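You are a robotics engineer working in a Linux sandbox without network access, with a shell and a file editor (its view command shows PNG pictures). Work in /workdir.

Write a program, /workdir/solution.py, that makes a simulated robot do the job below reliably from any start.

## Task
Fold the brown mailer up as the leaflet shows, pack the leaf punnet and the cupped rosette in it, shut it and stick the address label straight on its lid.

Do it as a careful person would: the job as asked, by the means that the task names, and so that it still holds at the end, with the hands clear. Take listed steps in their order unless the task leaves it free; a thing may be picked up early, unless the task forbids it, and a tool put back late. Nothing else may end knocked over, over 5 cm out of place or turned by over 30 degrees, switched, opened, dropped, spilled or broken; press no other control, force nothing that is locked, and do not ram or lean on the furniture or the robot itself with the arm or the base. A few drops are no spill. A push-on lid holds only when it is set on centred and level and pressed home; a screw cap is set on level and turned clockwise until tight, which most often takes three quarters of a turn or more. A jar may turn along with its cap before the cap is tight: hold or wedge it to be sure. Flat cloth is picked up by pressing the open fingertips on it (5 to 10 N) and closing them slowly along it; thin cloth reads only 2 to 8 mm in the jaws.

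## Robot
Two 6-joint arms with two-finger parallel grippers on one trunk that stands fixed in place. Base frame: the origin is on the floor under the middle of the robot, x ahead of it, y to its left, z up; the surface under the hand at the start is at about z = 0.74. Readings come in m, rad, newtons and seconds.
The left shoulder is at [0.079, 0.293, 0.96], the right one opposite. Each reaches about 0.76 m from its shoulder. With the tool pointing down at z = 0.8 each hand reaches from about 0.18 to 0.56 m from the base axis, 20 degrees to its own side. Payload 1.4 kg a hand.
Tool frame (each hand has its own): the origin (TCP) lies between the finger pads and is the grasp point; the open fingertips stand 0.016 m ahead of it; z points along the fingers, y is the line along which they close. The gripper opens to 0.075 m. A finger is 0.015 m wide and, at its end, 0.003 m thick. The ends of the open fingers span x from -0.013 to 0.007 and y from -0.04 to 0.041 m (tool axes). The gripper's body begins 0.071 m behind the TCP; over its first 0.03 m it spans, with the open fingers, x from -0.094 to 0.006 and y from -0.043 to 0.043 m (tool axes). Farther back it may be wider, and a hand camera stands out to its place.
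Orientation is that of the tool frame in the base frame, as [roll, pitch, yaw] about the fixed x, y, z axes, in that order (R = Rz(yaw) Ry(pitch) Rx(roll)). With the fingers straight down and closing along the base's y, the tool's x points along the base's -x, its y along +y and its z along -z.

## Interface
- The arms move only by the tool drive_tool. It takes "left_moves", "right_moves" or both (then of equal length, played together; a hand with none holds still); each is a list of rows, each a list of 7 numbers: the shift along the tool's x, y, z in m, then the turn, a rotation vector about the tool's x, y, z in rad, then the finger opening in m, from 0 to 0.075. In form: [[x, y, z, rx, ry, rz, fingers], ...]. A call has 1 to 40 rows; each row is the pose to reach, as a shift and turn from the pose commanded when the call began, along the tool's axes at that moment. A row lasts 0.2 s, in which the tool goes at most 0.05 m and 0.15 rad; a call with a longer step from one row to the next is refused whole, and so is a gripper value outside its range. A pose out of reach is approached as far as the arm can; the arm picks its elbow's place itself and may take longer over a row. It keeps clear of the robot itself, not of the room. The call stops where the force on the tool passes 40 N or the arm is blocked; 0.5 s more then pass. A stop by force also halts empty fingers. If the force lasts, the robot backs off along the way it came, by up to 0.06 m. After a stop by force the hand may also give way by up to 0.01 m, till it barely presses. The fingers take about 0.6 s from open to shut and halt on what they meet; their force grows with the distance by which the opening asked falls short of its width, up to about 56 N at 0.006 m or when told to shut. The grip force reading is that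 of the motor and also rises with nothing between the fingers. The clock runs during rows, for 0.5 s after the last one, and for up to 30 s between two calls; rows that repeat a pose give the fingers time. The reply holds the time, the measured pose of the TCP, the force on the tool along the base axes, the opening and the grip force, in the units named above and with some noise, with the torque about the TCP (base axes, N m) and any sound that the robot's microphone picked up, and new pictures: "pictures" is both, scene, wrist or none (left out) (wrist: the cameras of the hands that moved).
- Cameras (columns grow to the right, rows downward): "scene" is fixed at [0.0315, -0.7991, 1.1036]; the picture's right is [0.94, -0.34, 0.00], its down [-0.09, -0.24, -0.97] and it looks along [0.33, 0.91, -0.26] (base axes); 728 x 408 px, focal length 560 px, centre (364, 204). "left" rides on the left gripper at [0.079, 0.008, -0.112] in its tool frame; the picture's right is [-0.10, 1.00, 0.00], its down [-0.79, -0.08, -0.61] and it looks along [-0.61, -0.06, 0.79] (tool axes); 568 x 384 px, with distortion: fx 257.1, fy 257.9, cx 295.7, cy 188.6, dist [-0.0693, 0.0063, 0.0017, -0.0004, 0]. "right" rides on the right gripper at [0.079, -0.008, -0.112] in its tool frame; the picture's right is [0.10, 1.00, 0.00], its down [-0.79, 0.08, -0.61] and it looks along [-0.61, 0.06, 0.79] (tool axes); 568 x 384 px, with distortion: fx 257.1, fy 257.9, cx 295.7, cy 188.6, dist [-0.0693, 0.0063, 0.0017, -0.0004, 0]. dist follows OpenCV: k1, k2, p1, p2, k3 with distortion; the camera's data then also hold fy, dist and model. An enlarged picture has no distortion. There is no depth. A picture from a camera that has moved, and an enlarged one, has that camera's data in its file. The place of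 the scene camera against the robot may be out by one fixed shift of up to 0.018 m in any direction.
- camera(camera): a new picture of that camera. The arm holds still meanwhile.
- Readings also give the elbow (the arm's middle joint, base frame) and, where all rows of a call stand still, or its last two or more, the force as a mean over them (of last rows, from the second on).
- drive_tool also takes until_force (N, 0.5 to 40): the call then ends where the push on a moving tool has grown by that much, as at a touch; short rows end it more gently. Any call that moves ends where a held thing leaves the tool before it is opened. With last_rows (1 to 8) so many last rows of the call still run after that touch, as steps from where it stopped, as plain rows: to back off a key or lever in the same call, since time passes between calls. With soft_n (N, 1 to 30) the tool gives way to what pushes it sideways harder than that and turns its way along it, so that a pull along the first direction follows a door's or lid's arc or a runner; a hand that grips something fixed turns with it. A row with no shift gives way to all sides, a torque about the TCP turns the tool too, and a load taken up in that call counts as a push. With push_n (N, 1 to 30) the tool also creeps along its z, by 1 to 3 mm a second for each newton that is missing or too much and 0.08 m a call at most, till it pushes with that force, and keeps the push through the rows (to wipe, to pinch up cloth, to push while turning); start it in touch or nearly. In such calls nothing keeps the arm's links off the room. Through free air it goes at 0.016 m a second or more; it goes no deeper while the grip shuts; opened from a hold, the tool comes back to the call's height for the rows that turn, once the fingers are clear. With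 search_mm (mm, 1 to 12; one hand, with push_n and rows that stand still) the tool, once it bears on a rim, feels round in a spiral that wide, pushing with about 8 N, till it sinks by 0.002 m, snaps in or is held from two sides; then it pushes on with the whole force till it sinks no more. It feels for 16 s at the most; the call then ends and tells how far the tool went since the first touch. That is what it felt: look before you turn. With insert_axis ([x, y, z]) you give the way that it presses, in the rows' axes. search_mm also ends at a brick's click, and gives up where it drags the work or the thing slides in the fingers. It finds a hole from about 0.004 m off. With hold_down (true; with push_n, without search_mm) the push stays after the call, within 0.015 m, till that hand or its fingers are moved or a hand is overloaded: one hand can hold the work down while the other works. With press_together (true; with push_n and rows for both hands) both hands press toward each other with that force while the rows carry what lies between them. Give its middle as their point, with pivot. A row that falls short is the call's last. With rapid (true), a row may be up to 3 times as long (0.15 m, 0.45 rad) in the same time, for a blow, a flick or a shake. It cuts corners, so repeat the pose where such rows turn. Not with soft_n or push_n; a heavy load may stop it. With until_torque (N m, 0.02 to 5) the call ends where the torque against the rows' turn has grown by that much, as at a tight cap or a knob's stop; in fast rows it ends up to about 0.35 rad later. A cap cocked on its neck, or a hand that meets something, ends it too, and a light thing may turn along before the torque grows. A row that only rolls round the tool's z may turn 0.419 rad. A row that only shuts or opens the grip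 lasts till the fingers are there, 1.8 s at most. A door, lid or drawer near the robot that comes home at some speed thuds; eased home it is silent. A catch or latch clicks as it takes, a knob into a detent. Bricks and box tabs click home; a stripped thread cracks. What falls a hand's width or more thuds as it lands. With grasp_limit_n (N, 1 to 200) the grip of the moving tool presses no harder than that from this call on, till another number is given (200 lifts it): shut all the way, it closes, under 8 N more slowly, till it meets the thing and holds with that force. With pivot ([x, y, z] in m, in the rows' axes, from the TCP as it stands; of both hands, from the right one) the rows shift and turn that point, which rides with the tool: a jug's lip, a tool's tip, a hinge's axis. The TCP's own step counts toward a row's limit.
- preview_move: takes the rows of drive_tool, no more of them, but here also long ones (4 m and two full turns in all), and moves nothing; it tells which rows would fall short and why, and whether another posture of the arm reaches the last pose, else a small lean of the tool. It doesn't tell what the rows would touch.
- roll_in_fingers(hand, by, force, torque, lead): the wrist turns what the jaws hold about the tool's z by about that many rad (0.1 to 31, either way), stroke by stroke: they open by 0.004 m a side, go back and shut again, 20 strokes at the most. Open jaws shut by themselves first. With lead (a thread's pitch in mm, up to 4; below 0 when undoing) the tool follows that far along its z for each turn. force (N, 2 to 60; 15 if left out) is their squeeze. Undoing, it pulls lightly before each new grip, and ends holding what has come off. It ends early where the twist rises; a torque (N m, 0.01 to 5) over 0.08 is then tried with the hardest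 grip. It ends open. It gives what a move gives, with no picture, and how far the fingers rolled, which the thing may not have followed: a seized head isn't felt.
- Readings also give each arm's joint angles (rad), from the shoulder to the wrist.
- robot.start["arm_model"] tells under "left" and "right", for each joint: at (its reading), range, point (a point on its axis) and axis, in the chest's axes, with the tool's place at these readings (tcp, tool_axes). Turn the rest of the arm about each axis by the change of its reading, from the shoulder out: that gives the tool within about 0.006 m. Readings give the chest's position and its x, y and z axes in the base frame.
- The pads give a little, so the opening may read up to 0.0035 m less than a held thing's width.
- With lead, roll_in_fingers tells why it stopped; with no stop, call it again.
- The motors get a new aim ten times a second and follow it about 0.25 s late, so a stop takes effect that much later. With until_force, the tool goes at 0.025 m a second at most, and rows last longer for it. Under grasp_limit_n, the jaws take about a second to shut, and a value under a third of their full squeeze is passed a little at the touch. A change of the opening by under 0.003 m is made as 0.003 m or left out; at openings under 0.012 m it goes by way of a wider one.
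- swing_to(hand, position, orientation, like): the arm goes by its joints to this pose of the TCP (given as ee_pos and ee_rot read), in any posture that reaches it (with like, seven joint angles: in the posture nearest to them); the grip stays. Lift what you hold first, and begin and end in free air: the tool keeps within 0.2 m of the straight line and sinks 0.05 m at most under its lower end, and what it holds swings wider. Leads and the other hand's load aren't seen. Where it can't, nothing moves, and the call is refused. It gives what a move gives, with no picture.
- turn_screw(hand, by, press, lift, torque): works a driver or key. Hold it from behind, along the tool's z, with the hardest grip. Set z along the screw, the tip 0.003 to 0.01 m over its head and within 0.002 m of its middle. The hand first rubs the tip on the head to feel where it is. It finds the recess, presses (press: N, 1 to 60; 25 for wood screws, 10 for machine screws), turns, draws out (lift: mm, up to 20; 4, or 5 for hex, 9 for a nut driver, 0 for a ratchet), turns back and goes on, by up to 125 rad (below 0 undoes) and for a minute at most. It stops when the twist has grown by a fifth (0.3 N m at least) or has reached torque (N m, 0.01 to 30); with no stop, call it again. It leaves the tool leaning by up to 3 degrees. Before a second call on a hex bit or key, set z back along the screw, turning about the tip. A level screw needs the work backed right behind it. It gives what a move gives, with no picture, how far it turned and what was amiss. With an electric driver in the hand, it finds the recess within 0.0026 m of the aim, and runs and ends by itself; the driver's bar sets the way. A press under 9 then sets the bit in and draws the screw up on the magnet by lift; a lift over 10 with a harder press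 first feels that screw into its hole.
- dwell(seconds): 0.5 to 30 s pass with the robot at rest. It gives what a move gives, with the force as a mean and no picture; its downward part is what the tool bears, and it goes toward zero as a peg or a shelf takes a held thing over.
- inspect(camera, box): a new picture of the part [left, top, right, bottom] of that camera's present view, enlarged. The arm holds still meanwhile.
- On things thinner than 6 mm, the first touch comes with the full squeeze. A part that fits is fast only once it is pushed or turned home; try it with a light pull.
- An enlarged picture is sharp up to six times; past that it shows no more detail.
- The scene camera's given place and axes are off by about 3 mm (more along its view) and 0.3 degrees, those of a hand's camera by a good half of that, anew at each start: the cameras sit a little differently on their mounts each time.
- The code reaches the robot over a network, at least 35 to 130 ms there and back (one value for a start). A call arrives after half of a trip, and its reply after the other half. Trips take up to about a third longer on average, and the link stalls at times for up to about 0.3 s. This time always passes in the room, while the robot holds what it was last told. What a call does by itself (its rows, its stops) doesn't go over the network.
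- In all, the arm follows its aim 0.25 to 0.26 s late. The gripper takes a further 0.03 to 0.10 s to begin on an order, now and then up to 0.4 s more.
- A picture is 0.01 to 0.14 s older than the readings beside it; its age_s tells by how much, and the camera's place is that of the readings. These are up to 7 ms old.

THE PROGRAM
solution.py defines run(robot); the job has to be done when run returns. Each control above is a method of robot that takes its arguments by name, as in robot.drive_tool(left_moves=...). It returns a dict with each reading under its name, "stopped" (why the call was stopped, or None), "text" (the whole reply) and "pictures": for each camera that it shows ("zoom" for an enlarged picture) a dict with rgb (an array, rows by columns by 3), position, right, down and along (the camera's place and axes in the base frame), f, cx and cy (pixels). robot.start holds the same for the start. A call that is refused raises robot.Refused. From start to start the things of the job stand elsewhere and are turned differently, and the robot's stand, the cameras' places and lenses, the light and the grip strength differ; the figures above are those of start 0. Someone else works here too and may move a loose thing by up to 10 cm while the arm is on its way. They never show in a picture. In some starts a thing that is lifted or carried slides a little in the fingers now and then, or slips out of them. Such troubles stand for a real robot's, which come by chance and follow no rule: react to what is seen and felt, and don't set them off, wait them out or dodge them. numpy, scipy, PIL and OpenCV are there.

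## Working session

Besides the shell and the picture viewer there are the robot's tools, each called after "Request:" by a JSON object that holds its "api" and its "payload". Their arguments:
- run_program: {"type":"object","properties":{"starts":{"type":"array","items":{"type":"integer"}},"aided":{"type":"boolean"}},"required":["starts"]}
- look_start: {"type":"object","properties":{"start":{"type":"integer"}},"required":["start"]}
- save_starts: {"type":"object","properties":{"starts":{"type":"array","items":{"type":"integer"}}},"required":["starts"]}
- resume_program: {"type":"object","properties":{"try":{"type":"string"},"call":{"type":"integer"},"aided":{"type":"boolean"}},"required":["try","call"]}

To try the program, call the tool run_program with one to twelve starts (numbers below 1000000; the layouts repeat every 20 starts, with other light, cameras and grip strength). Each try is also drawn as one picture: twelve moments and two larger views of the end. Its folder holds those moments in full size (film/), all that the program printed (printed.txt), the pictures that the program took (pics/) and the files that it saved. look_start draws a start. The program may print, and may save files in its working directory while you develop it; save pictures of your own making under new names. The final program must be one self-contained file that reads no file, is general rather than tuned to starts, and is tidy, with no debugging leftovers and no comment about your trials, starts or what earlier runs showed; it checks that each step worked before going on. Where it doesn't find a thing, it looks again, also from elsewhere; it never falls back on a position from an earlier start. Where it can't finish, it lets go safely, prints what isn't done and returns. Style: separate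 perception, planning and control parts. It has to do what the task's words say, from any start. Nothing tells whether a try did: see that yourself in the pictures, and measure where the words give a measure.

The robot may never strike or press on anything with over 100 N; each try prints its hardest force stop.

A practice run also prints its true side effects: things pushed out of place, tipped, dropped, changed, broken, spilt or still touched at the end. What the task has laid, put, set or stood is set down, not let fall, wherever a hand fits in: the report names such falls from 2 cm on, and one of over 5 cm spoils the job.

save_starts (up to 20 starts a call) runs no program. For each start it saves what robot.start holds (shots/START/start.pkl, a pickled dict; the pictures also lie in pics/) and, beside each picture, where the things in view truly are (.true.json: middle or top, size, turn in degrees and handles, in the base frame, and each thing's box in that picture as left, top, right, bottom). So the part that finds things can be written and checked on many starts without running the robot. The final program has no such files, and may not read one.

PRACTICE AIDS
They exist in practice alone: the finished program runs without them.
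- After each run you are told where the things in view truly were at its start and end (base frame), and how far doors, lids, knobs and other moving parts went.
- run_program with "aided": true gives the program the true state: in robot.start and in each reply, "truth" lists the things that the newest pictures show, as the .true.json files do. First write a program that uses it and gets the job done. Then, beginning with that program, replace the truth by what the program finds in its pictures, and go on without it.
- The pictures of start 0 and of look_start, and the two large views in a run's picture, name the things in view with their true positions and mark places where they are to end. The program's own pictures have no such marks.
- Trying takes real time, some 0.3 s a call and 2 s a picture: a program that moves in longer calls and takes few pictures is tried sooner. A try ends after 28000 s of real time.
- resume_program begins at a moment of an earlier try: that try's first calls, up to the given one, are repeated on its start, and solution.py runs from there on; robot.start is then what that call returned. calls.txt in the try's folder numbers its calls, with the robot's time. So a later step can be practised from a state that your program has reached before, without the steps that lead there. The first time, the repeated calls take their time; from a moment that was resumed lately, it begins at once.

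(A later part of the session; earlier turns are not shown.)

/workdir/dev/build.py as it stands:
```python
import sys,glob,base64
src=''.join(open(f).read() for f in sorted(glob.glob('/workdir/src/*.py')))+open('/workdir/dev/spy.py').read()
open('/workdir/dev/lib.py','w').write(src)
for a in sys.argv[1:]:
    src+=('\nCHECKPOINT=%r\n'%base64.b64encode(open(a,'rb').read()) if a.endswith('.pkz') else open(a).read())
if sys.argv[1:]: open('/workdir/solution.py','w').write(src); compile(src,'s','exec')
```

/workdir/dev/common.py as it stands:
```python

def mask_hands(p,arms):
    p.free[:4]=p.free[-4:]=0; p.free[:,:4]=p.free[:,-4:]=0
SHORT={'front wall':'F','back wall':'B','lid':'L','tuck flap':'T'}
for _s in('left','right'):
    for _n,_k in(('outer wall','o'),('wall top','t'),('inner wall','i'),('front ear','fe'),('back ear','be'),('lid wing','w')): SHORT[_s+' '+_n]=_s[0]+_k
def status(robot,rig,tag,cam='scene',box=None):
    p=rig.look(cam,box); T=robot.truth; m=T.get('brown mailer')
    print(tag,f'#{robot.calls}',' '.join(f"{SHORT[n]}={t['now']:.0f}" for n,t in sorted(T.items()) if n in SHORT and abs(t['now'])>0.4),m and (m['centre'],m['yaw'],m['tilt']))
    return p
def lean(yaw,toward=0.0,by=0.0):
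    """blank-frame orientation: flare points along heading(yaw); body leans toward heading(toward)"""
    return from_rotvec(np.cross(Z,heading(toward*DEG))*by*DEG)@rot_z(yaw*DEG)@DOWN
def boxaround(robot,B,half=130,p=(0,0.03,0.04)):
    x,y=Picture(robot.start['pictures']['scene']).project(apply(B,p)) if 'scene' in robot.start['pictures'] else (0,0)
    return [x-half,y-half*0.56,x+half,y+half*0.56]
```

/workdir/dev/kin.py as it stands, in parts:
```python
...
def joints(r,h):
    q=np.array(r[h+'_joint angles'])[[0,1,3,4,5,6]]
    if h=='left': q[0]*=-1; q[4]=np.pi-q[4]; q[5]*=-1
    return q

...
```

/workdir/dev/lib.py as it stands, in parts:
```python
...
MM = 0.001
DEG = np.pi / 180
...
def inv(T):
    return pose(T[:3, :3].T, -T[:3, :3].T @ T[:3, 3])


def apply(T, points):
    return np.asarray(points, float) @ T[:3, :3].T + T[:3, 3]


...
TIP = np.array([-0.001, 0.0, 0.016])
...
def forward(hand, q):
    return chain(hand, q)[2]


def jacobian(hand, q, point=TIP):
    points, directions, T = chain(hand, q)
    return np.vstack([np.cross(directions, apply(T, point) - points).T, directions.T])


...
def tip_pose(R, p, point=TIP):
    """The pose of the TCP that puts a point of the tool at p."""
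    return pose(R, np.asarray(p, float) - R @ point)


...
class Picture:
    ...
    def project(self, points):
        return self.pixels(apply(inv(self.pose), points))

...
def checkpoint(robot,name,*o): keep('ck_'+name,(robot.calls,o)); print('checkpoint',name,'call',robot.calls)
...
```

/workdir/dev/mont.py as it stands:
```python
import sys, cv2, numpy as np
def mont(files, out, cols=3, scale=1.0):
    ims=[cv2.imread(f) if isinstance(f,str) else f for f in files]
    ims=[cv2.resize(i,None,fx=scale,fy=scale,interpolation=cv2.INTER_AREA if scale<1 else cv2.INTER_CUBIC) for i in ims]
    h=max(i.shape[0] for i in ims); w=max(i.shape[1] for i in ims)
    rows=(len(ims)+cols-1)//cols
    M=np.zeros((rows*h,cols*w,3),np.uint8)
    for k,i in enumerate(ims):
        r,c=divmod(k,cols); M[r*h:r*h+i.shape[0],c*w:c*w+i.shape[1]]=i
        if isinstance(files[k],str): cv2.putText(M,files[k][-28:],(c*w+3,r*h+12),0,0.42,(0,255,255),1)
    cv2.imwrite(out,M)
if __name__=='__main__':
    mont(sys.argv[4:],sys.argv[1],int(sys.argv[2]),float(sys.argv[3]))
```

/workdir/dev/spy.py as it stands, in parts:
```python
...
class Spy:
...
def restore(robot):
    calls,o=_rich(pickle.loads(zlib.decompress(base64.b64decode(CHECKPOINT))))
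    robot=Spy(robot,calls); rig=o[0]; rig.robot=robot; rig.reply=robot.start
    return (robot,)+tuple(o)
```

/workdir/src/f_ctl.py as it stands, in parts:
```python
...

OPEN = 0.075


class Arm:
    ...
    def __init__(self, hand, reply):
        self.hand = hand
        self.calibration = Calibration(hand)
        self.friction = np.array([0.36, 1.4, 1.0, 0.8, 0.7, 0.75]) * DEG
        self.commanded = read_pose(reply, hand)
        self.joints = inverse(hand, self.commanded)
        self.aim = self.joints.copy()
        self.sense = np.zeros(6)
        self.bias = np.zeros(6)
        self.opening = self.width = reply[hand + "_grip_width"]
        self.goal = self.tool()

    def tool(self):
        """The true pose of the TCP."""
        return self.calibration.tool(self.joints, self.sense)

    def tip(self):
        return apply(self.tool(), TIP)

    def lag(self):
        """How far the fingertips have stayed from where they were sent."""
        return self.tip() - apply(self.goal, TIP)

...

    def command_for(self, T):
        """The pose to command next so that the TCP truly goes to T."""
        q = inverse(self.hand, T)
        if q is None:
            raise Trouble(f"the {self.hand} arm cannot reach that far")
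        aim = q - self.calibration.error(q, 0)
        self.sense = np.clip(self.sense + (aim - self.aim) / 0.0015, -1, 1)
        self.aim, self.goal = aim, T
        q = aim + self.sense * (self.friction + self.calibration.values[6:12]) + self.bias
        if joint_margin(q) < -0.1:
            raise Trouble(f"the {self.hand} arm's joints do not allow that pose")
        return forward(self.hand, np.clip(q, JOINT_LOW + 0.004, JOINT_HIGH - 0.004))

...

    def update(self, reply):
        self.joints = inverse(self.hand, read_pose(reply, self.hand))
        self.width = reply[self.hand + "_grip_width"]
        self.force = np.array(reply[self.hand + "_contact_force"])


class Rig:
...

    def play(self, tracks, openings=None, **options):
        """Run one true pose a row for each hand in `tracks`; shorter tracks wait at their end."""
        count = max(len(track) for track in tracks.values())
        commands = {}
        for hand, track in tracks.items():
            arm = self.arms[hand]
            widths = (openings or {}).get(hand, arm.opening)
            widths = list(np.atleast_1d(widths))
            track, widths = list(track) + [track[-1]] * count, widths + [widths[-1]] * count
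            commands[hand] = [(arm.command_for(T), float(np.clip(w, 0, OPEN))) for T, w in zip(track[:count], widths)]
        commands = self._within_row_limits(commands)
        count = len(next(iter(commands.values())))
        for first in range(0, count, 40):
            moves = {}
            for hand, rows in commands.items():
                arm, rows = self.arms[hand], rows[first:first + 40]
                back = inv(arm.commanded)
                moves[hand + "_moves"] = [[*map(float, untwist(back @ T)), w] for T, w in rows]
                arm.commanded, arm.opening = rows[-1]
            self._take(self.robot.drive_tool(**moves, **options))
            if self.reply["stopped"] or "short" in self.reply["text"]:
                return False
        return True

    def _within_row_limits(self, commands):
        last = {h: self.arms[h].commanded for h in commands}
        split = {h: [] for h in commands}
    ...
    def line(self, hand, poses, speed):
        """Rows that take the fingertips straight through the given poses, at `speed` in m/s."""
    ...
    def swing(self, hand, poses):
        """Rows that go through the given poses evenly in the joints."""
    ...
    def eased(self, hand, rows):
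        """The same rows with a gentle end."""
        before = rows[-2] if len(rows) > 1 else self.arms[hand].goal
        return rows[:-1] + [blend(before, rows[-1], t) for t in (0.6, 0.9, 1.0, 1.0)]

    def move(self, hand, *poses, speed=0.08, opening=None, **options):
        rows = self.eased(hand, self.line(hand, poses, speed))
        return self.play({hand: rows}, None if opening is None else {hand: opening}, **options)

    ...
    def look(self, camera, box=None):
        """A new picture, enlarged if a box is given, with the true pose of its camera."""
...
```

View /workdir/start0/pics/000_scene.png

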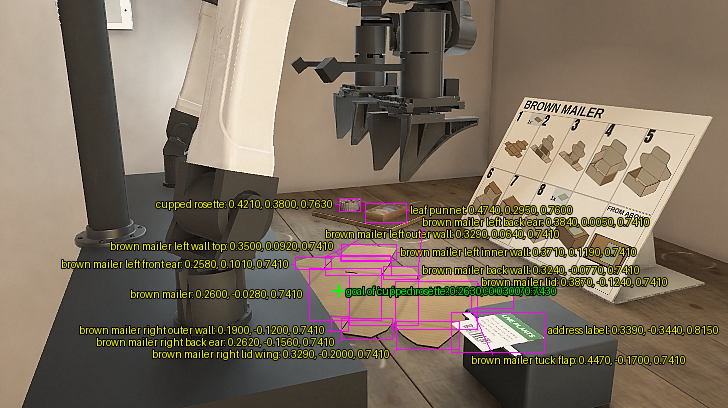

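```bash
cd /workdir; cat dev/e4.py dev/e5.py; ls runs/007_start1 runs/007_start1/* pics; cat runs/007_start1/printed.txt | head -40; python3 -c "
import json;d=json.load(open('shots/1/pics/000_scene.true.json'))
for t in (d if isinstance(d,list) else d['things']): print(t)"
```

```text
def run(robot):
    robot,rig,B=restore(robot)
    def P(R,p): return B@tip_pose(R,np.array(p)*MM)
    def loc(h): return apply(inv(B),rig[h].tip())*1000
    sc=rig.look('scene'); x,y=sc.project(apply(B,[0.05,0,0.03])); box=[x-140,y-90,x+140,y+66]
    # slow joint ramps
    h='right'; arm=rig[h]; R=lean(90,0,12)
    rig.play({h:rig.eased(h,rig.swing(h,[P(R,[225,0,50])]))},{h:0.0})
    q0=inverse(h,arm.commanded); log=[]
    for d in np.r_[np.arange(0,3,0.15),np.arange(3,-3,-0.15),np.arange(-3,0.01,0.15)]:
        T=forward(h,q0+d*DEG*np.array([0.5,1,-1,1,1,1])); r=robot.drive_tool(right_moves=[[*map(float,untwist(inv(arm.commanded)@T)),0.0]]*2); arm.commanded=T; arm.update(r); log.append((d,(arm.joints-q0)/DEG))
    keep('ramp',log)
    H=lean(140,215,25)
    rig.play({'left':rig.eased('left',rig.swing('left',[P(H,[-20,0,40])]))},{'left':0.0})
    for w in (8,4,0,-4,-8,-12):
        rig.move('left',P(H,[-20,0,w]),speed=0.03); print('hold',w,loc('left'),rig['left'].force)
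    for w in (8,4,1,-2,-5):
        rig.move(h,P(R,[225,20,w]),speed=0.03); print('work',w,loc(h),arm.force)
    for u in (218,212,206,200):
        rig.move(h,P(R,[u,20,-3]),speed=0.03); print('push',u,loc(h),arm.force)
    status(robot,rig,'pushed',box=box)
    for a in (4,10,20,40,60):
        rig.move(h,P(R,[83+117*np.cos(a*DEG),20,117*np.sin(a*DEG)-2]),speed=0.03); print('lift',a,loc(h),arm.lag()*1000,arm.force)
        status(robot,rig,'',box=box)
def run(robot):
    robot,rig,B=restore(robot)
    def P(R,p): return B@tip_pose(R,np.array(p)*MM)
    log=[]
    for h,R,p in (('right',lean(90,0,12),[260,20]),('right',lean(150,-45,35),[200,-90]),('left',lean(0,200,30),[-260,20]),('left',lean(-30,90,20),[-240,80])):
        arm=rig[h]
        try: rig.play({h:rig.eased(h,rig.swing(h,[P(R,p+[60])]))},{h:0.0})
        except Trouble as e: print(e); continue
        rig.move(h,P(R,p+[1]),speed=0.03); T=arm.goal; J=jacobian(h,arm.joints)[:3]
        kp=np.array([80,80,80,10,10,10.]); arm.sense[:]=0; q0=arm.aim.copy()
        for F in ([0,0,-4],[0,0,-10],[0,0,-20],[5,0,-20],[-5,0,-20],[0,5,-20],[0,-5,-20],[0,0,-20],[0,0,-10],[0,0,0]):
            qc=q0+J.T@np.array(F)/kp; Tc=forward(h,qc); D=untwist(inv(arm.commanded)@Tc)
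            r=robot.drive_tool(**{h+'_moves':[[*map(float,D*min(1,k/4)),0.0] for k in range(1,10)]}); arm.commanded=Tc; arm.update(r)
            log.append((h,qc,arm.joints.copy(),arm.force.copy(),r[h+'_moment'])); print(h[0],F,arm.force,(arm.tip()-apply(T,TIP))*1000,(qc-arm.joints)/DEG)
        rig.move(h,P(R,p+[60]))
    keep('press',log)
runs/007_start1/calls.txt
runs/007_start1/film.png
runs/007_start1/press.pkz
runs/007_start1/printed.txt
runs/007_start1/solution.py

pics:

runs/007_start1:
calls.txt
film
film.png
press.pkz
printed.txt
solution.py

runs/007_start1/film:
00_73s.png
01_80s.png
02_92s.png
03_100s.png
04_113s.png
05_119s.png
06_133s.png
07_142s.png
08_160s.png
09_172s.png
10_191s.png
11_198s.png
r [0, 0, -4] [-6.1  0.9 11.4] [-1.83 -0.07  9.67] [ 0.14  2.53  0.34 -3.11  0.45  0.12]
r [0, 0, -10] [-6.1  0.2 16.3] [-1.63 -0.21  8.95] [ 0.09  3.55  0.78 -4.69  0.92 -0.13]
r [0, 0, -20] [-9.7  0.6 25.6] [-1.54 -0.81  7.85] [ 0.17  5.16  1.65 -7.51  1.79 -0.5 ]
r [5, 0, -20] [-15.7   2.2  25.6] [-0.06 -0.79  7.84] [  0.41   4.47   0.15 -14.28   0.66  -0.45]
r [-5, 0, -20] [-3.5  1.5 24.6] [-4.7  -1.59  7.4 ] [ 0.24  5.84  2.92 -0.71  3.09 -0.11]
r [0, 5, -20] [-9.3 -2.7 24.8] [-1.43  1.43  7.62] [ 1.07  5.44  1.79 -5.35 -2.59  0.86]
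r [0, -5, -20] [-10.5   4.8  26.8] [-2.04 -7.15  6.86] [-0.39  5.03  1.08 -9.01  5.87  0.26]
r [0, 0, -20] [-10.4   1.1  27.6] [-1.8  -4.1   6.82] [ 0.23  5.25  1.38 -7.07  1.25  1.32]
r [0, 0, -10] [-7.1 -0.6 17.6] [-1.6  -3.49  8.23] [ 0.17  3.59  0.67 -4.43  0.42  1.6 ]
r [0, 0, 0] [-4.4  1.7  7.8] [-1.72 -1.66  9.61] [ 0.24  2.   -0.22 -1.65  0.01  1.5 ]
  !! 53 None ["right hand out of reach, approached as far as the arm can: row 16 (row 16: the arm would meet the robot's body; short by 0.004 m and 0.035 rad)"]
  !! 54 None ["right hand out of reach, approached as far as the arm can: row 1 (row 1: the arm would meet the robot's body; short by 0.012 m and 0.035 rad)"]
  !! 55 None ["right hand out of reach, approached as far as the arm can: row 3 (row 3: the arm would meet the robot's body; short by 0.006 m and 0.017 rad)"]
r [0, 0, -4] [ 1.4 -0.5  0. ] [ 4.81 -6.39 64.49] [ -0.35  25.65  11.34 -34.56  -0.03  -3.59]
  !! 56 None ["right hand out of reach, approached as far as the arm can: row 1 (row 1: the arm would meet the robot's body; short by 0.004 m and 0.017 rad)"]
r [0, 0, -10] [ 1.5 -1.4  0.1] [ 4.71 -6.29 64.48] [ -0.37  26.26  12.4  -33.23   1.97  -3.41]
  !! 57 None ["right hand out of reach, approached as far as the arm can: row 1 (row 1: the arm would meet the robot's body; short by 0.008 m and 0.035 rad)"]
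r [0, 0, -20] [0.6 0.2 0.2] [ 4.61 -6.28 64.38] [ -0.35  27.18  14.18 -30.96   5.3   -3.04]
r [5, 0, -20] [0.7 1.1 0.3] [ 29.82 -17.4   70.58] [ -0.32  26.69  12.99 -30.82   3.91  -4.03]
  !! 59 None ["right hand out of reach, approached as far as the arm can: row 3 (row 3: the arm would meet the robot's body; short by 0.02 m and 0.07 rad)"]
r [-5, 0, -20] [-0.6 -0.9  0.3] [ 5.4  -4.27 67.57] [ -0.57  29.33  15.34 -25.52   7.93  -1.96]
  !! 60 None ["right hand out of reach, approached as far as the arm can: row 4 (row 4: the arm would meet the robot's body; short by 0.004 m and 0.017 rad)"]
r [0, 5, -20] [-2.5 -1.   2.8] [10.    1.07 70.07] [ -0.07  28.81  14.77 -28.01   3.38  -2.46]
r [0, -5, -20] [-1.6  1.  -0.5] [ 34.34 -32.52  72.42] [ -0.86  27.94  13.8  -26.15   7.09  -3.97]
r [0, 0, -20] [-0.6  1.7  0.2] [ 31.   -20.18  72.96] [ -0.64  28.17  14.48 -24.81   5.09  -3.43]
r [0, 0, -10] [-0.3  0.6 -1.3] [ 50.55 -19.19  83.46] [ -0.79  26.48  13.67 -23.71   4.89  -4.03]
r [0, 0, 0] [-1.4  1.9 -0.7] [ 75.63 -23.67 100.71] [ -0.02  24.63  13.69 -22.04   5.1   -4.04]
  !! 67 stopped in row 11 (left hand): the force on the tool passed its limit at 40 N (the readings are from after the stop); the commanded pose is now the measured one []
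l [0, 0, -4] [ 1.3 -0.7 -1.5] [-6.16  5.4   1.07] [ 0.06  2.03  0.68 -1.73  0.01 -0.25]
l [0, 0, -10] [ 0.6 -1.5  1.8] [-8.33  7.89  0.68] [-0.09  3.18  1.56 -0.26 -0.79 -0.38]
l [0, 0, -20] [ 2.9 -3.1  4.8] [-10.65   9.34  -0.67] [ 0.08  4.62  2.75  3.75 -2.15 -0.55]
l [5, 0, -20] [-1.2 -2.9  3.9] [-7.25  8.79  0.62] [ 0.47  4.04  1.38 -2.27 -4.56  0.7 ]
  !! 72 None ["left hand out of reach, approached as far as the arm can: row 3 (row 3: the arm would meet the robot's body; short by 0.01 m and 0.035 rad)"]
l [-5, 0, -20] [ 3.5 -1.9  4.3] [-16.07  13.33  -0.43] [-0.28  6.05  4.42  7.73  1.02 -1.2 ]
l [0, 5, -20] [ 0.  -5.5  5. ] [-13.75  15.34  -0.18] [ 0.62  5.73  3.7   4.59 -5.64  0.22]
l [0, -5, -20] [-0.8  1.8  3.9] [-13.83  10.96   0.83] [-0.42  5.13  2.24 -1.29  2.78 -0.07]
l [0, 0, -20] [ 1.2 -3.3  1.9] [-12.82  13.95   0.67] [ 0.04  5.57  2.89  1.78 -1.15  0.07]
l [0, 0, -10] [-0.8 -0.2 -0.6] [-8.15 17.18  1.25] [-0.03  4.01  1.74 -2.27  1.93  0.01]
l [0, 0, 0] [ 0.4 -0.2 -1.7] [17.85  2.05 15.69] [-0.01  3.73  1.28 -2.24  3.04 -0.22]
l [0, 0, -4] [-0.9 -0.1  1.2] [29.06 -4.45 28.06] [-0.3   4.84  2.82 -1.82  2.84  0.98]
{'name': 'brown mailer', 'centre': [0.282, -0.097, 0.741], 'size': [0.166, 0.098, 0.003], 'yaw': -84.0, 'tilt': 0, 'foot_top_z': [0.74, 0.743], 'box': [271, 240, 348, 295]}
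{'name': 'leaf punnet', 'centre': [0.357, 0.23, 0.76], 'size': [0.085, 0.052, 0.017], 'yaw': -59.0, 'tilt': 0, 'foot_top_z': [0.752, 0.769], 'box': [313, 174, 355, 196]}
{'name': 'brown mailer inside', 'top': [0.286, -0.096, 0.743], 'size': [0.122, 0.071], 'yaw': -84.0}
{'name': 'cupped rosette', 'centre': [0.442, 0.282, 0.763], 'size': [0.048, 0.048, 0.023], 'yaw': -59.0, 'tilt': 0, 'foot_top_z': [0.752, 0.775], 'box': [359, 167, 380, 181]}
{'name': 'address label', 'centre': [0.419, -0.427, 0.815], 'size': [0.062, 0.072, 0.0], 'yaw': -106.0, 'tilt': 0, 'foot_top_z': [0.815, 0.816], 'box': [413, 320, 486, 360]}
{'name': 'brown mailer right back ear', 'centre': [0.371, -0.189, 0.741], 'handles': [[0.369, -0.205, 0.741]], 'moves': 'turns', 'axis': [-0.99, -0.1, 0.0], 'pivot': [0.371, -0.168, 0.741], 'now': 0.0, 'shut_open': [90.0, 0.0], 'box': [349, 280, 389, 301]}
{'name': 'brown mailer right outer wall', 'centre': [0.294, -0.211, 0.741], 'moves': 'turns', 'axis': [-0.99, -0.1, 0.0], 'pivot': [0.291, -0.18, 0.741], 'now': -0.0, 'shut_open': [90.0, 0.0], 'box': [281, 286, 359, 319]}
{'name': 'brown mailer left inner wall', 'centre': [0.264, 0.086, 0.741], 'handles': [[0.261, 0.109, 0.741]], 'moves': 'turns', 'axis': [0.99, 0.1, 0.0], 'pivot': [0.267, 0.056, 0.741], 'now': -0.0, 'shut_open': [90.0, 0.0], 'box': [269, 212, 319, 229]}
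{'name': 'brown mailer right wall top', 'centre': [0.298, -0.246, 0.741], 'moves': 'turns', 'axis': [-0.99, -0.1, 0.0], 'pivot': [0.297, -0.242, 0.741], 'now': -0.0, 'shut_open': [90.0, 0.0], 'box': [289, 308, 356, 320]}
{'name': 'brown mailer left wall top', 'centre': [0.267, 0.052, 0.741], 'moves': 'turns', 'axis': [0.99, 0.1, 0.0], 'pivot': [0.267, 0.049, 0.741], 'now': -0.0, 'shut_open': [90.0, 0.0], 'box': [270, 224, 320, 231]}
{'name': 'brown mailer back wall', 'centre': [0.363, -0.088, 0.741], 'moves': 'turns', 'axis': [0.1, -0.99, 0.0], 'pivot': [0.331, -0.092, 0.741], 'now': -0.0, 'shut_open': [90.0, 0.0], 'box': [328, 237, 388, 286]}
{'name': 'brown mailer right inner wall', 'centre': [0.301, -0.28, 0.741], 'handles': [[0.304, -0.303, 0.741]], 'moves': 'turns', 'axis': [-0.99, -0.1, 0.0], 'pivot': [0.298, -0.249, 0.741], 'now': -0.0, 'shut_open': [90.0, 0.0], 'box': [290, 310, 365, 348]}
{'name': 'brown mailer right lid wing', 'centre': [0.45, -0.175, 0.741], 'handles': [[0.462, -0.197, 0.741]], 'moves': 'turns', 'axis': [-0.99, -0.1, 0.0], 'pivot': [0.447, -0.152, 0.741], 'now': 0.0, 'shut_open': [90.0, 0.0], 'box': [388, 270, 441, 292]}
{'name': 'brown mailer left outer wall', 'centre': [0.271, 0.018, 0.741], 'moves': 'turns', 'axis': [0.99, 0.1, 0.0], 'pivot': [0.274, -0.014, 0.741], 'now': -0.0, 'shut_open': [90.0, 0.0], 'box': [268, 225, 328, 246]}
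{'name': 'brown mailer left back ear', 'centre': [0.351, 0.012, 0.741], 'handles': [[0.345, 0.027, 0.741]], 'moves': 'turns', 'axis': [0.99, 0.1, 0.0], 'pivot': [0.355, -0.009, 0.741], 'now': 0.0, 'shut_open': [90.0, 0.0], 'box': [326, 228, 361, 240]}
{'name': 'brown mailer right front ear', 'centre': [0.214, -0.206, 0.741], 'handles': [[0.219, -0.221, 0.741]], 'moves': 'turns', 'axis': [-0.99, -0.1, 0.0], 'pivot': [0.21, -0.184, 0.741], 'now': -0.0, 'shut_open': [90.0, 0.0], 'box': [239, 293, 283, 315]}
```

View /workdir/dev/blank.png

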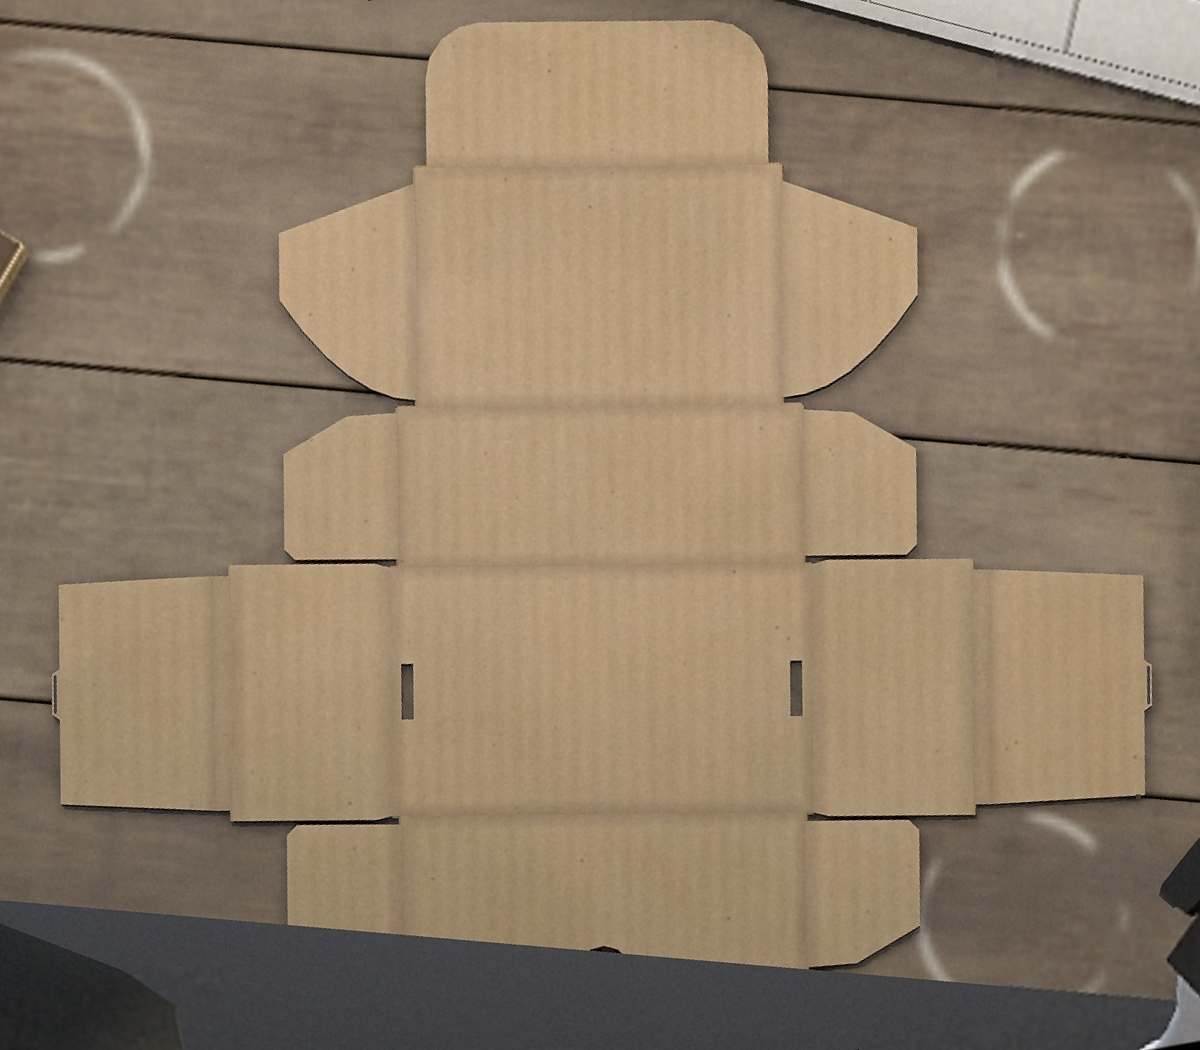

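```bash
cd /workdir; ls runs/002_start0/pics runs/003_start13/pics | head -40; python3 -c "
import cv2
for f in ['dev/a.png','dev/b.png','dev/blank.png']: print(f,cv2.imread(f).shape)"
```

```text
runs/002_start0/pics:
000_left.json
000_left.png
000_right.json
000_right.png
000_scene.json
000_scene.png
001_zoom.json
001_zoom.png
002_zoom.json
002_zoom.png
003_zoom.json
003_zoom.png
004_zoom.json
004_zoom.png
005_zoom.json
005_zoom.png
006_zoom.json
006_zoom.png
007_zoom.json
007_zoom.png
008_zoom.json
008_zoom.png
009_zoom.json
009_zoom.png

runs/003_start13/pics:
000_left.json
000_left.png
000_right.json
000_right.png
000_scene.json
000_scene.png
001_left.json
001_left.png
001_right.json
001_right.png
001_scene.json
001_scene.png
002_zoom.json
dev/a.png (1250, 1600, 3)
dev/b.png (1041, 1857, 3)
dev/blank.png (1050, 1200, 3)
```

```bash
cd /workdir; python3 - <<'E'
import re
s=open('src/f_ctl.py').read()
s=s.replace('''OPEN = 0.075
''','''OPEN = 0.075
STIFFNESS = np.array([80.0, 80.0, 80.0, 10.0, 10.0, 10.0])
''')
s=s.replace('''    def command_for(self, T):
        """The pose to command next so that the TCP truly goes to T."""''','''    def command_for(self, T, push):
        """The pose to command next so that the TCP truly goes to T and the fingertips push with that force."""''')
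s=s.replace('''        self.aim, self.goal = aim, T
        q = aim + self.sense * (self.friction + self.calibration.values[6:12]) + self.bias
''','''        self.aim, self.goal, self.push = aim, T, np.asarray(push, float)
        q = aim + self.sense * (self.friction + self.calibration.values[6:12]) + self.bias
        q += self.push @ jacobian(self.hand, aim)[:3] / STIFFNESS
''')
s=s.replace('''        self.bias = np.zeros(6)
''','''        self.bias = np.zeros(6)
        self.push = np.zeros(3)
''')
s=s.replace('''    def play(self, tracks, openings=None, **options):''','''    def play(self, tracks, openings=None, pushes=None, **options):''')
s=s.replace('''            track, widths = list(track) + [track[-1]] * count, widths + [widths[-1]] * count
            commands[hand] = [(arm.command_for(T), float(np.clip(w, 0, OPEN))) for T, w in zip(track[:count], widths)]
''','''            forces = list(np.atleast_2d((pushes or {}).get(hand, arm.push)))
            rows = zip(*((list(items) + [items[-1]] * count)[:count] for items in (track, forces, widths)))
            commands[hand] = [(arm.command_for(T, F), float(np.clip(w, 0, OPEN))) for T, F, w in rows]
''')
s=s.replace('''            if self.reply["stopped"] or "short" in self.reply["text"]:
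                return False
''','''            if self.reply["stopped"] or "short" in self.reply["text"]:
                for hand in commands:
                    if self.reply["stopped"] or hand + " hand out of reach" in self.reply["text"]:
                        self.arms[hand].start_afresh()
                return False
''')
s=s.replace('''    def update(self, reply):''','''    def start_afresh(self):
        """Take the measured pose as the commanded one, as the robot does after a stop."""
        self.commanded, self.aim = forward(self.hand, self.joints), self.joints.copy()
        self.sense, self.bias, self.push = np.zeros(6), np.zeros(6), np.zeros(3)
        self.goal = self.tool()

    def update(self, reply):''')
open('src/f_ctl.py','w').write(s)
s=open('dev/spy.py').read()
s=s.replace("robot=Spy(robot,calls); rig=o[0]; rig.robot=robot; rig.reply=robot.start","robot=Spy(robot,calls); rig=o[0]; rig.robot=robot; rig.reply=robot.start\n    for a in rig.arms.values(): a.__dict__.setdefault('push',np.zeros(3))")
open('dev/spy.py','w').write(s)
E
cat > dev/e6.py <<'E'
def run(robot):
    robot,rig,B=restore(robot); RB=B[:3,:3]
    def P(R,p): return B@tip_pose(R,np.array(p)*MM)
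    def loc(h): return apply(inv(B),rig[h].tip())*1000
    sc=rig.look('scene'); x,y=sc.project(apply(B,[0.05,0,0.03])); box=[x-140,y-90,x+140,y+66]
    H=lean(120,190,25)
    rig.play({'left':rig.eased('left',rig.swing('left',[P(H,[-30,0,40])]))},{'left':0.0})
    rig.move('left',P(H,[-30,0,2]),speed=0.04)
    rig.play({'left':[rig['left'].goal]*5},None,{'left':[[0,0,-f] for f in (3,6,10,14,14)]}); print('hold',loc('left'),rig['left'].force)
    h='right'; arm=rig[h]; R=lean(10,0,12)
    rig.play({h:rig.eased(h,rig.swing(h,[P(R,[228,-25,50])]))},{h:0.0})
    rig.move(h,P(R,[228,-25,0]),speed=0.04); print('down',loc(h),arm.force)
    rig.play({h:[arm.goal]*3},None,{h:[0,0,-2]}); print('down',loc(h),arm.force)
    rig.play({h:rig.line(h,[P(R,[218,-25,-1])],0.02)+[P(R,[218,-25,-1])]*2},None,{h:RB@[-3,0,-1.5]}); print('push',loc(h),arm.force)
    status(robot,rig,'pushed',box=box)
    for a in (3,8,15,30,45):
        a*=DEG; T=P(R,[83+135*np.cos(a),-25,135*np.sin(a)-1])
        rig.play({h:rig.eased(h,rig.line(h,[T],0.03))},None,{h:RB@[-2.5*np.cos(a),0,-2.5*np.sin(a)]}); print('lift',round(a/DEG),loc(h),arm.lag()*1000,arm.force)
        status(robot,rig,'',box=box)
    rig.play({h:[arm.goal]*2},None,{h:[0,0,0]})
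    rig.move(h,P(R,[230,-25,110])); status(robot,rig,'released',box=box)
E
python3 dev/build.py runs/005_start1/ck_cal.pkz dev/common.py dev/e6.py
```

```text
(no output)
```

Request:
{"api": "resume_program", "payload": {"try": "005_start1", "call": 39, "aided": true}}

```text
start 1: the program ran to its end; ended at 109 s after 22 calls; force stops 0; side effects: post box is still touched; picture: runs/008_start1/film.png
truly, at the start (base frame, m): brown mailer middle [0.282, -0.097, 0.741], turned -84.0 degrees; leaf punnet middle [0.357, 0.23, 0.76], turned -59.0 degrees; brown mailer inside top [0.286, -0.096, 0.743], turned -84.0 degrees; cupped rosette middle [0.442, 0.282, 0.763], turned -59.0 degrees; address label middle [0.419, -0.427, 0.815], turned -106.0 degrees; brown mailer right back ear middle [0.371, -0.189, 0.741], turned to 0.0 degrees (shut 90.0, open 0.0); brown mailer right outer wall middle [0.294, -0.211, 0.741], turned to -0.0 degrees (shut 90.0, open 0.0); brown mailer left inner wall middle [0.264, 0.086, 0.741], turned to -0.0 degrees (shut 90.0, open 0.0); brown mailer right wall top middle [0.298, -0.246, 0.741], turned to -0.0 degrees (shut 90.0, open 0.0); brown mailer left wall top middle [0.267, 0.052, 0.741], turned to -0.0 degrees (shut 90.0, open 0.0); brown mailer back wall middle [0.363, -0.088, 0.741], turned to -0.0 degrees (shut 90.0, open 0.0); brown mailer right inner wall middle [0.301, -0.28, 0.741], turned to -0.0 degrees (shut 90.0, open 0.0); brown mailer right lid wing middle [0.45, -0.175, 0.741], turned to 0.0 degrees (shut 90.0, open 0.0); brown mailer left outer wall middle [0.271, 0.018, 0.741], turned to -0.0 degrees (shut 90.0, open 0.0); brown mailer left back ear middle [0.351, 0.012, 0.741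], turned to 0.0 degrees (shut 90.0, open 0.0); brown mailer right front ear middle [0.214, -0.206, 0.741], turned to -0.0 degrees (shut 90.0, open 0.0)
truly, at the end (base frame, m): brown mailer middle [0.283, -0.099, 0.741], turned -84.0 degrees; leaf punnet middle [0.357, 0.23, 0.76], turned -59.0 degrees; brown mailer inside top [0.287, -0.098, 0.743], turned -84.0 degrees; address label middle [0.419, -0.427, 0.815], turned -106.0 degrees; brown mailer left outer wall middle [0.271, 0.016, 0.742], turned to 0.0 degrees (shut 90.0, open 0.0); brown mailer front wall middle [0.203, -0.107, 0.742], turned to 0.0 degrees (shut 90.0, open 0.0); brown mailer back wall middle [0.363, -0.09, 0.742], turned to 0.0 degrees (shut 90.0, open 0.0); brown mailer left front ear middle [0.194, -0.006, 0.742], turned to 0.0 degrees (shut 90.0, open 0.0); brown mailer left back ear middle [0.351, 0.01, 0.742], turned to 0.0 degrees (shut 90.0, open 0.0); brown mailer left wall top middle [0.267, 0.05, 0.742], turned to -0.0 degrees (shut 90.0, open 0.0); brown mailer right inner wall middle [0.302, -0.281, 0.742], turned to 0.0 degrees (shut 90.0, open 0.0); brown mailer left inner wall middle [0.264, 0.084, 0.742], turned to -0.0 degrees (shut 90.0, open 0.0); brown mailer right wall top middle [0.298, -0.248, 0.742], turned to -0.0 degrees (shut 90.0, open 0.0); brown mailer right outer wall middle [0.295, -0.213, 0.742], turned to 0.0 degrees (shut 90.0, open 0.0); brown mailer right front ear middle [0.215, -0.208, 0.742], turned to 0.0 degrees (shut 90.0, open 0.0); brown mailer right back ear middle [0.372, -0.191, 0.742], turned to 0.0 degrees (shut 90.0, open 0.0)
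truly, parts that move: brown mailer right back ear turns from 90 (shut) to 0 (open) degrees: 0 at the start, 0 to 0 on the way, 0 at the end; brown mailer right outer wall turns from 90 (shut) to 0 (open) degrees: -0 at the start, -0 to -0 on the way, 0 at the end; brown mailer left inner wall turns from 90 (shut) to 0 (open) degrees: -0 at the start, -0 to -0 on the way, -0 at the end; brown mailer right wall top turns from 90 (shut) to 0 (open) degrees: -0 at the start, -0 to -0 on the way, -0 at the end; brown mailer left wall top turns from 90 (shut) to 0 (open) degrees: -0 at the start, -0 to -0 on the way, -0 at the end; brown mailer back wall turns from 90 (shut) to 0 (open) degrees: -0 at the start, -0 to -0 on the way, 0 at the end; brown mailer right inner wall turns from 90 (shut) to 0 (open) degrees: -0 at the start, -0 to -0 on the way, 0 at the end; brown mailer right lid wing turns from 90 (shut) to 0 (open) degrees: 0 at the start, 0 to 0 on the way, 0 at the end
  !! 43 None ["left hand out of reach, approached as far as the arm can: row 2 (row 2: the arm would meet the robot's body; short by 0.009 m and 0.035 rad)"]
hold [-30.12  -3.78   1.15] [1.  1.4 7. ]
down [227.26 -25.76  -0.33] [ 1.5 -0.2  2.1]
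down [227.6  -25.46  -0.65] [0.7 0.1 2.7]
push [215.67 -25.33   1.35] [ 0.9 -4.8  3. ]
pushed #48  ([0.283, -0.099, 0.741], -84.0, 0)
lift 3 [205.57 -28.95   9.26] [-5.03 11.84  3.19] [-0.2  0.3 -1.8]
 #50  ([0.283, -0.099, 0.741], -84.0, 0)
lift 8 [204.62 -30.17  20.24] [-6.23 11.56  2.45] [-0.5 -1.6 -1.6]
 #52  ([0.283, -0.099, 0.741], -84.0, 0)
lift 15 [201.76 -31.95  35.27] [-7.96 10.97  1.33] [-0.4 -0.9 -1.6]
 #54  ([0.283, -0.099, 0.741], -84.0, 0)
lift 30 [190.07 -29.5   67.83] [-5.36  9.4   1.33] [ 0.  -1.  -2.3]
 #56  ([0.283, -0.099, 0.741], -84.0, 0)
lift 45 [169.93 -29.83  94.53] [-5.58  8.06  0.07] [-0.6 -1.1 -1.7]
 #58  ([0.283, -0.099, 0.741], -84.0, 0)
released #61  ([0.283, -0.099, 0.741], -84.0, 0)
```

```bash
cd /workdir; ls runs/008_start1/pics | grep png; python3 dev/mont.py dev/a.png 2 1.0 $(ls runs/008_start1/pics/*zoom.png | head -4)
```

```text
052_scene.png
063_zoom.png
065_zoom.png
067_zoom.png
070_zoom.png
072_zoom.png
074_zoom.png
078_zoom.png
```

View /workdir/dev/a.png

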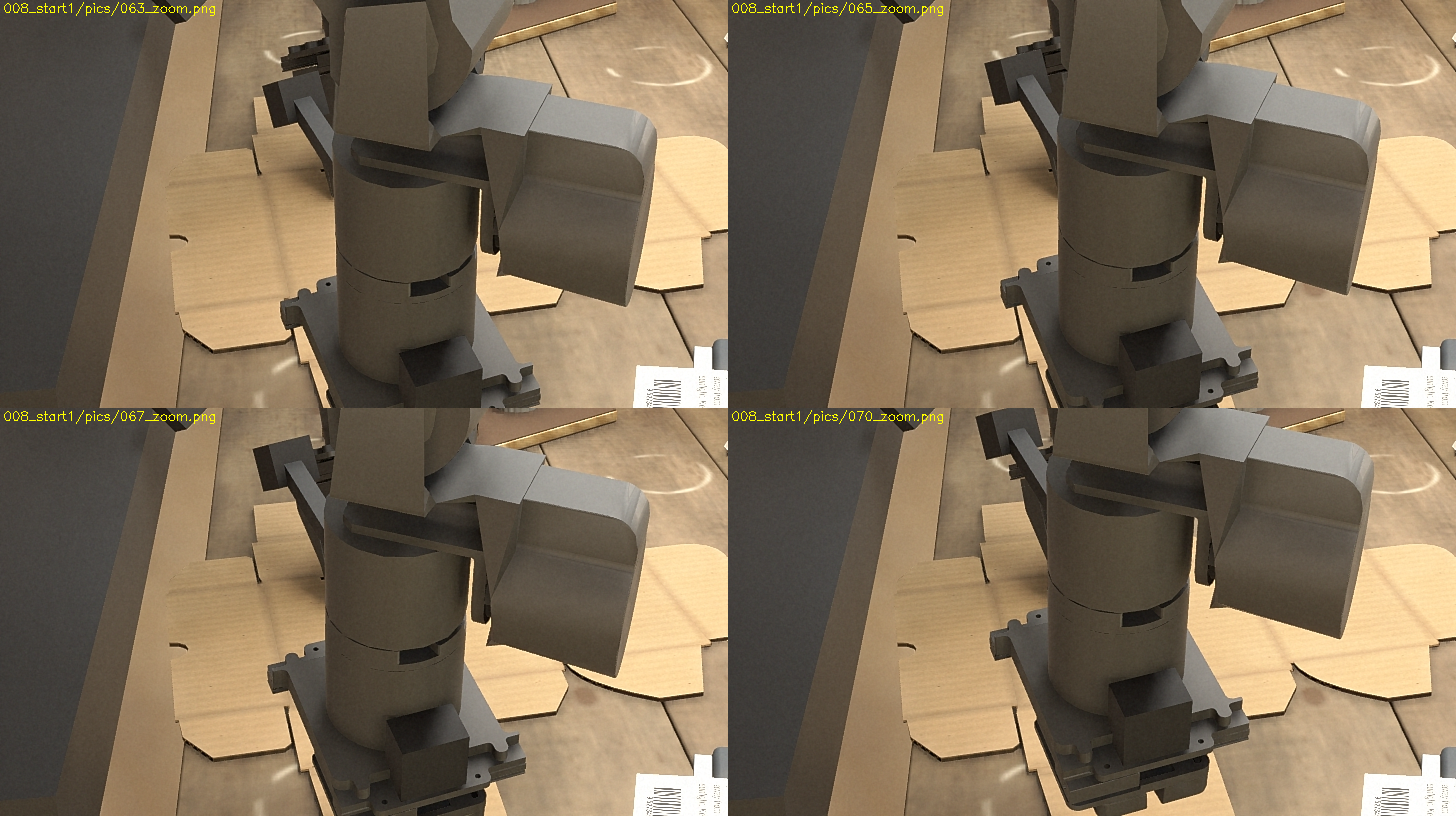

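View /workdir/runs/008_start1/film.png

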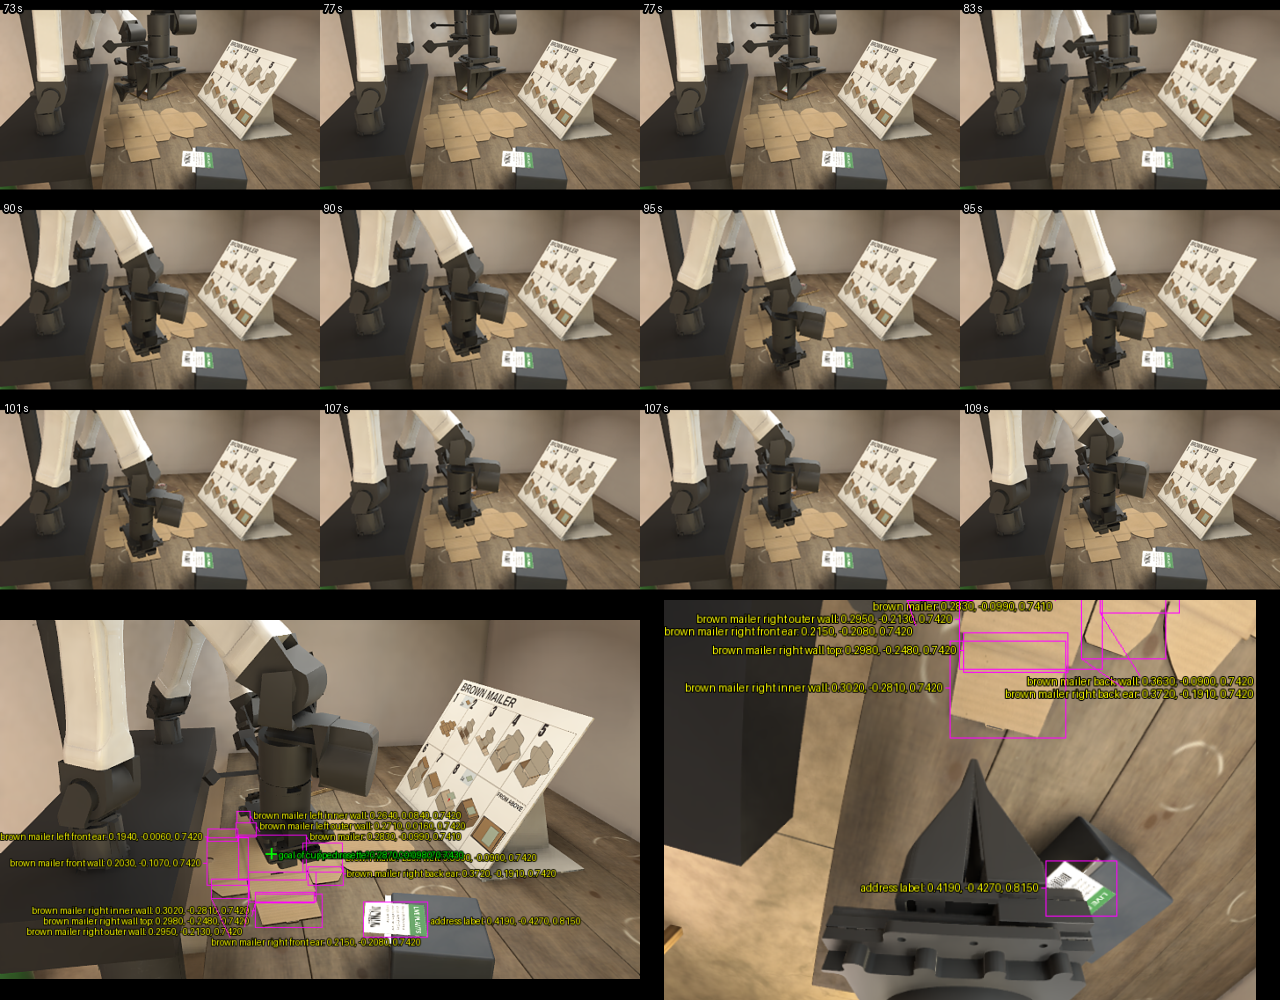

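```bash
cd /workdir; cat > dev/e6.py <<'E'
def run(robot):
    robot,rig,B=restore(robot); RB=B[:3,:3]
    def P(R,p,pt=TIP): return B@tip_pose(R,np.array(p)*MM,pt)
    def loc(h,pt=TIP): return apply(inv(B)@rig[h].tool(),pt)*1000
    H=lean(30,200,30)
    rig.play({'left':rig.eased('left',rig.swing('left',[P(H,[-10,0,40])]))},{'left':0.04})
    rig.move('left',P(H,[-10,0,3]),speed=0.04)
    rig.play({'left':[rig['left'].goal]*5},None,{'left':[[0,0,-f] for f in (3,6,10,14,14)]}); print('hold',loc('left'),rig['left'].force)
    h='right'; arm=rig[h]; R=lean(90,0,20); g=0.05; s=np.sign(R[0,1]); F=TIP+[0,s*g/2,0]
    rig.play({h:rig.eased(h,rig.swing(h,[P(R,[226,-22,50],F)]))},{h:g})
    rig.move(h,P(R,[226,-22,0],F),speed=0.04); print('down',loc(h,F),arm.force)
    rig.play({h:[arm.goal]*3},None,{h:[0,0,-3]}); print('down',loc(h,F),arm.force)
    rig.play({h:rig.line(h,[P(R,[214,-22,-1],F)],0.02)+[P(R,[214,-22,-1],F)]*2},None,{h:RB@[-4,0,-3]}); print('push',loc(h,F),arm.force)
    box=[190,90,400,230]
    status(robot,rig,'pushed',h,box)
    checkpoint(robot,'edge',rig,B)
    for a in (3,8,15,30,45):
        a*=DEG; T=P(R,[83+131*np.cos(a),-22,131*np.sin(a)-1],F)
        rig.play({h:rig.eased(h,rig.line(h,[T],0.03))},None,{h:RB@[-3*np.cos(a),0,-3*np.sin(a)]}); print('lift',round(a/DEG),loc(h,F),arm.lag()*1000,arm.force)
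        status(robot,rig,'',h)
    rig.play({h:[arm.goal]*2},None,{h:[0,0,0]})
    rig.move(h,P(R,[230,-22,130],F)); status(robot,rig,'released',h)
E
python3 dev/build.py runs/005_start1/ck_cal.pkz dev/common.py dev/e6.py
```

```text
(no output)
```

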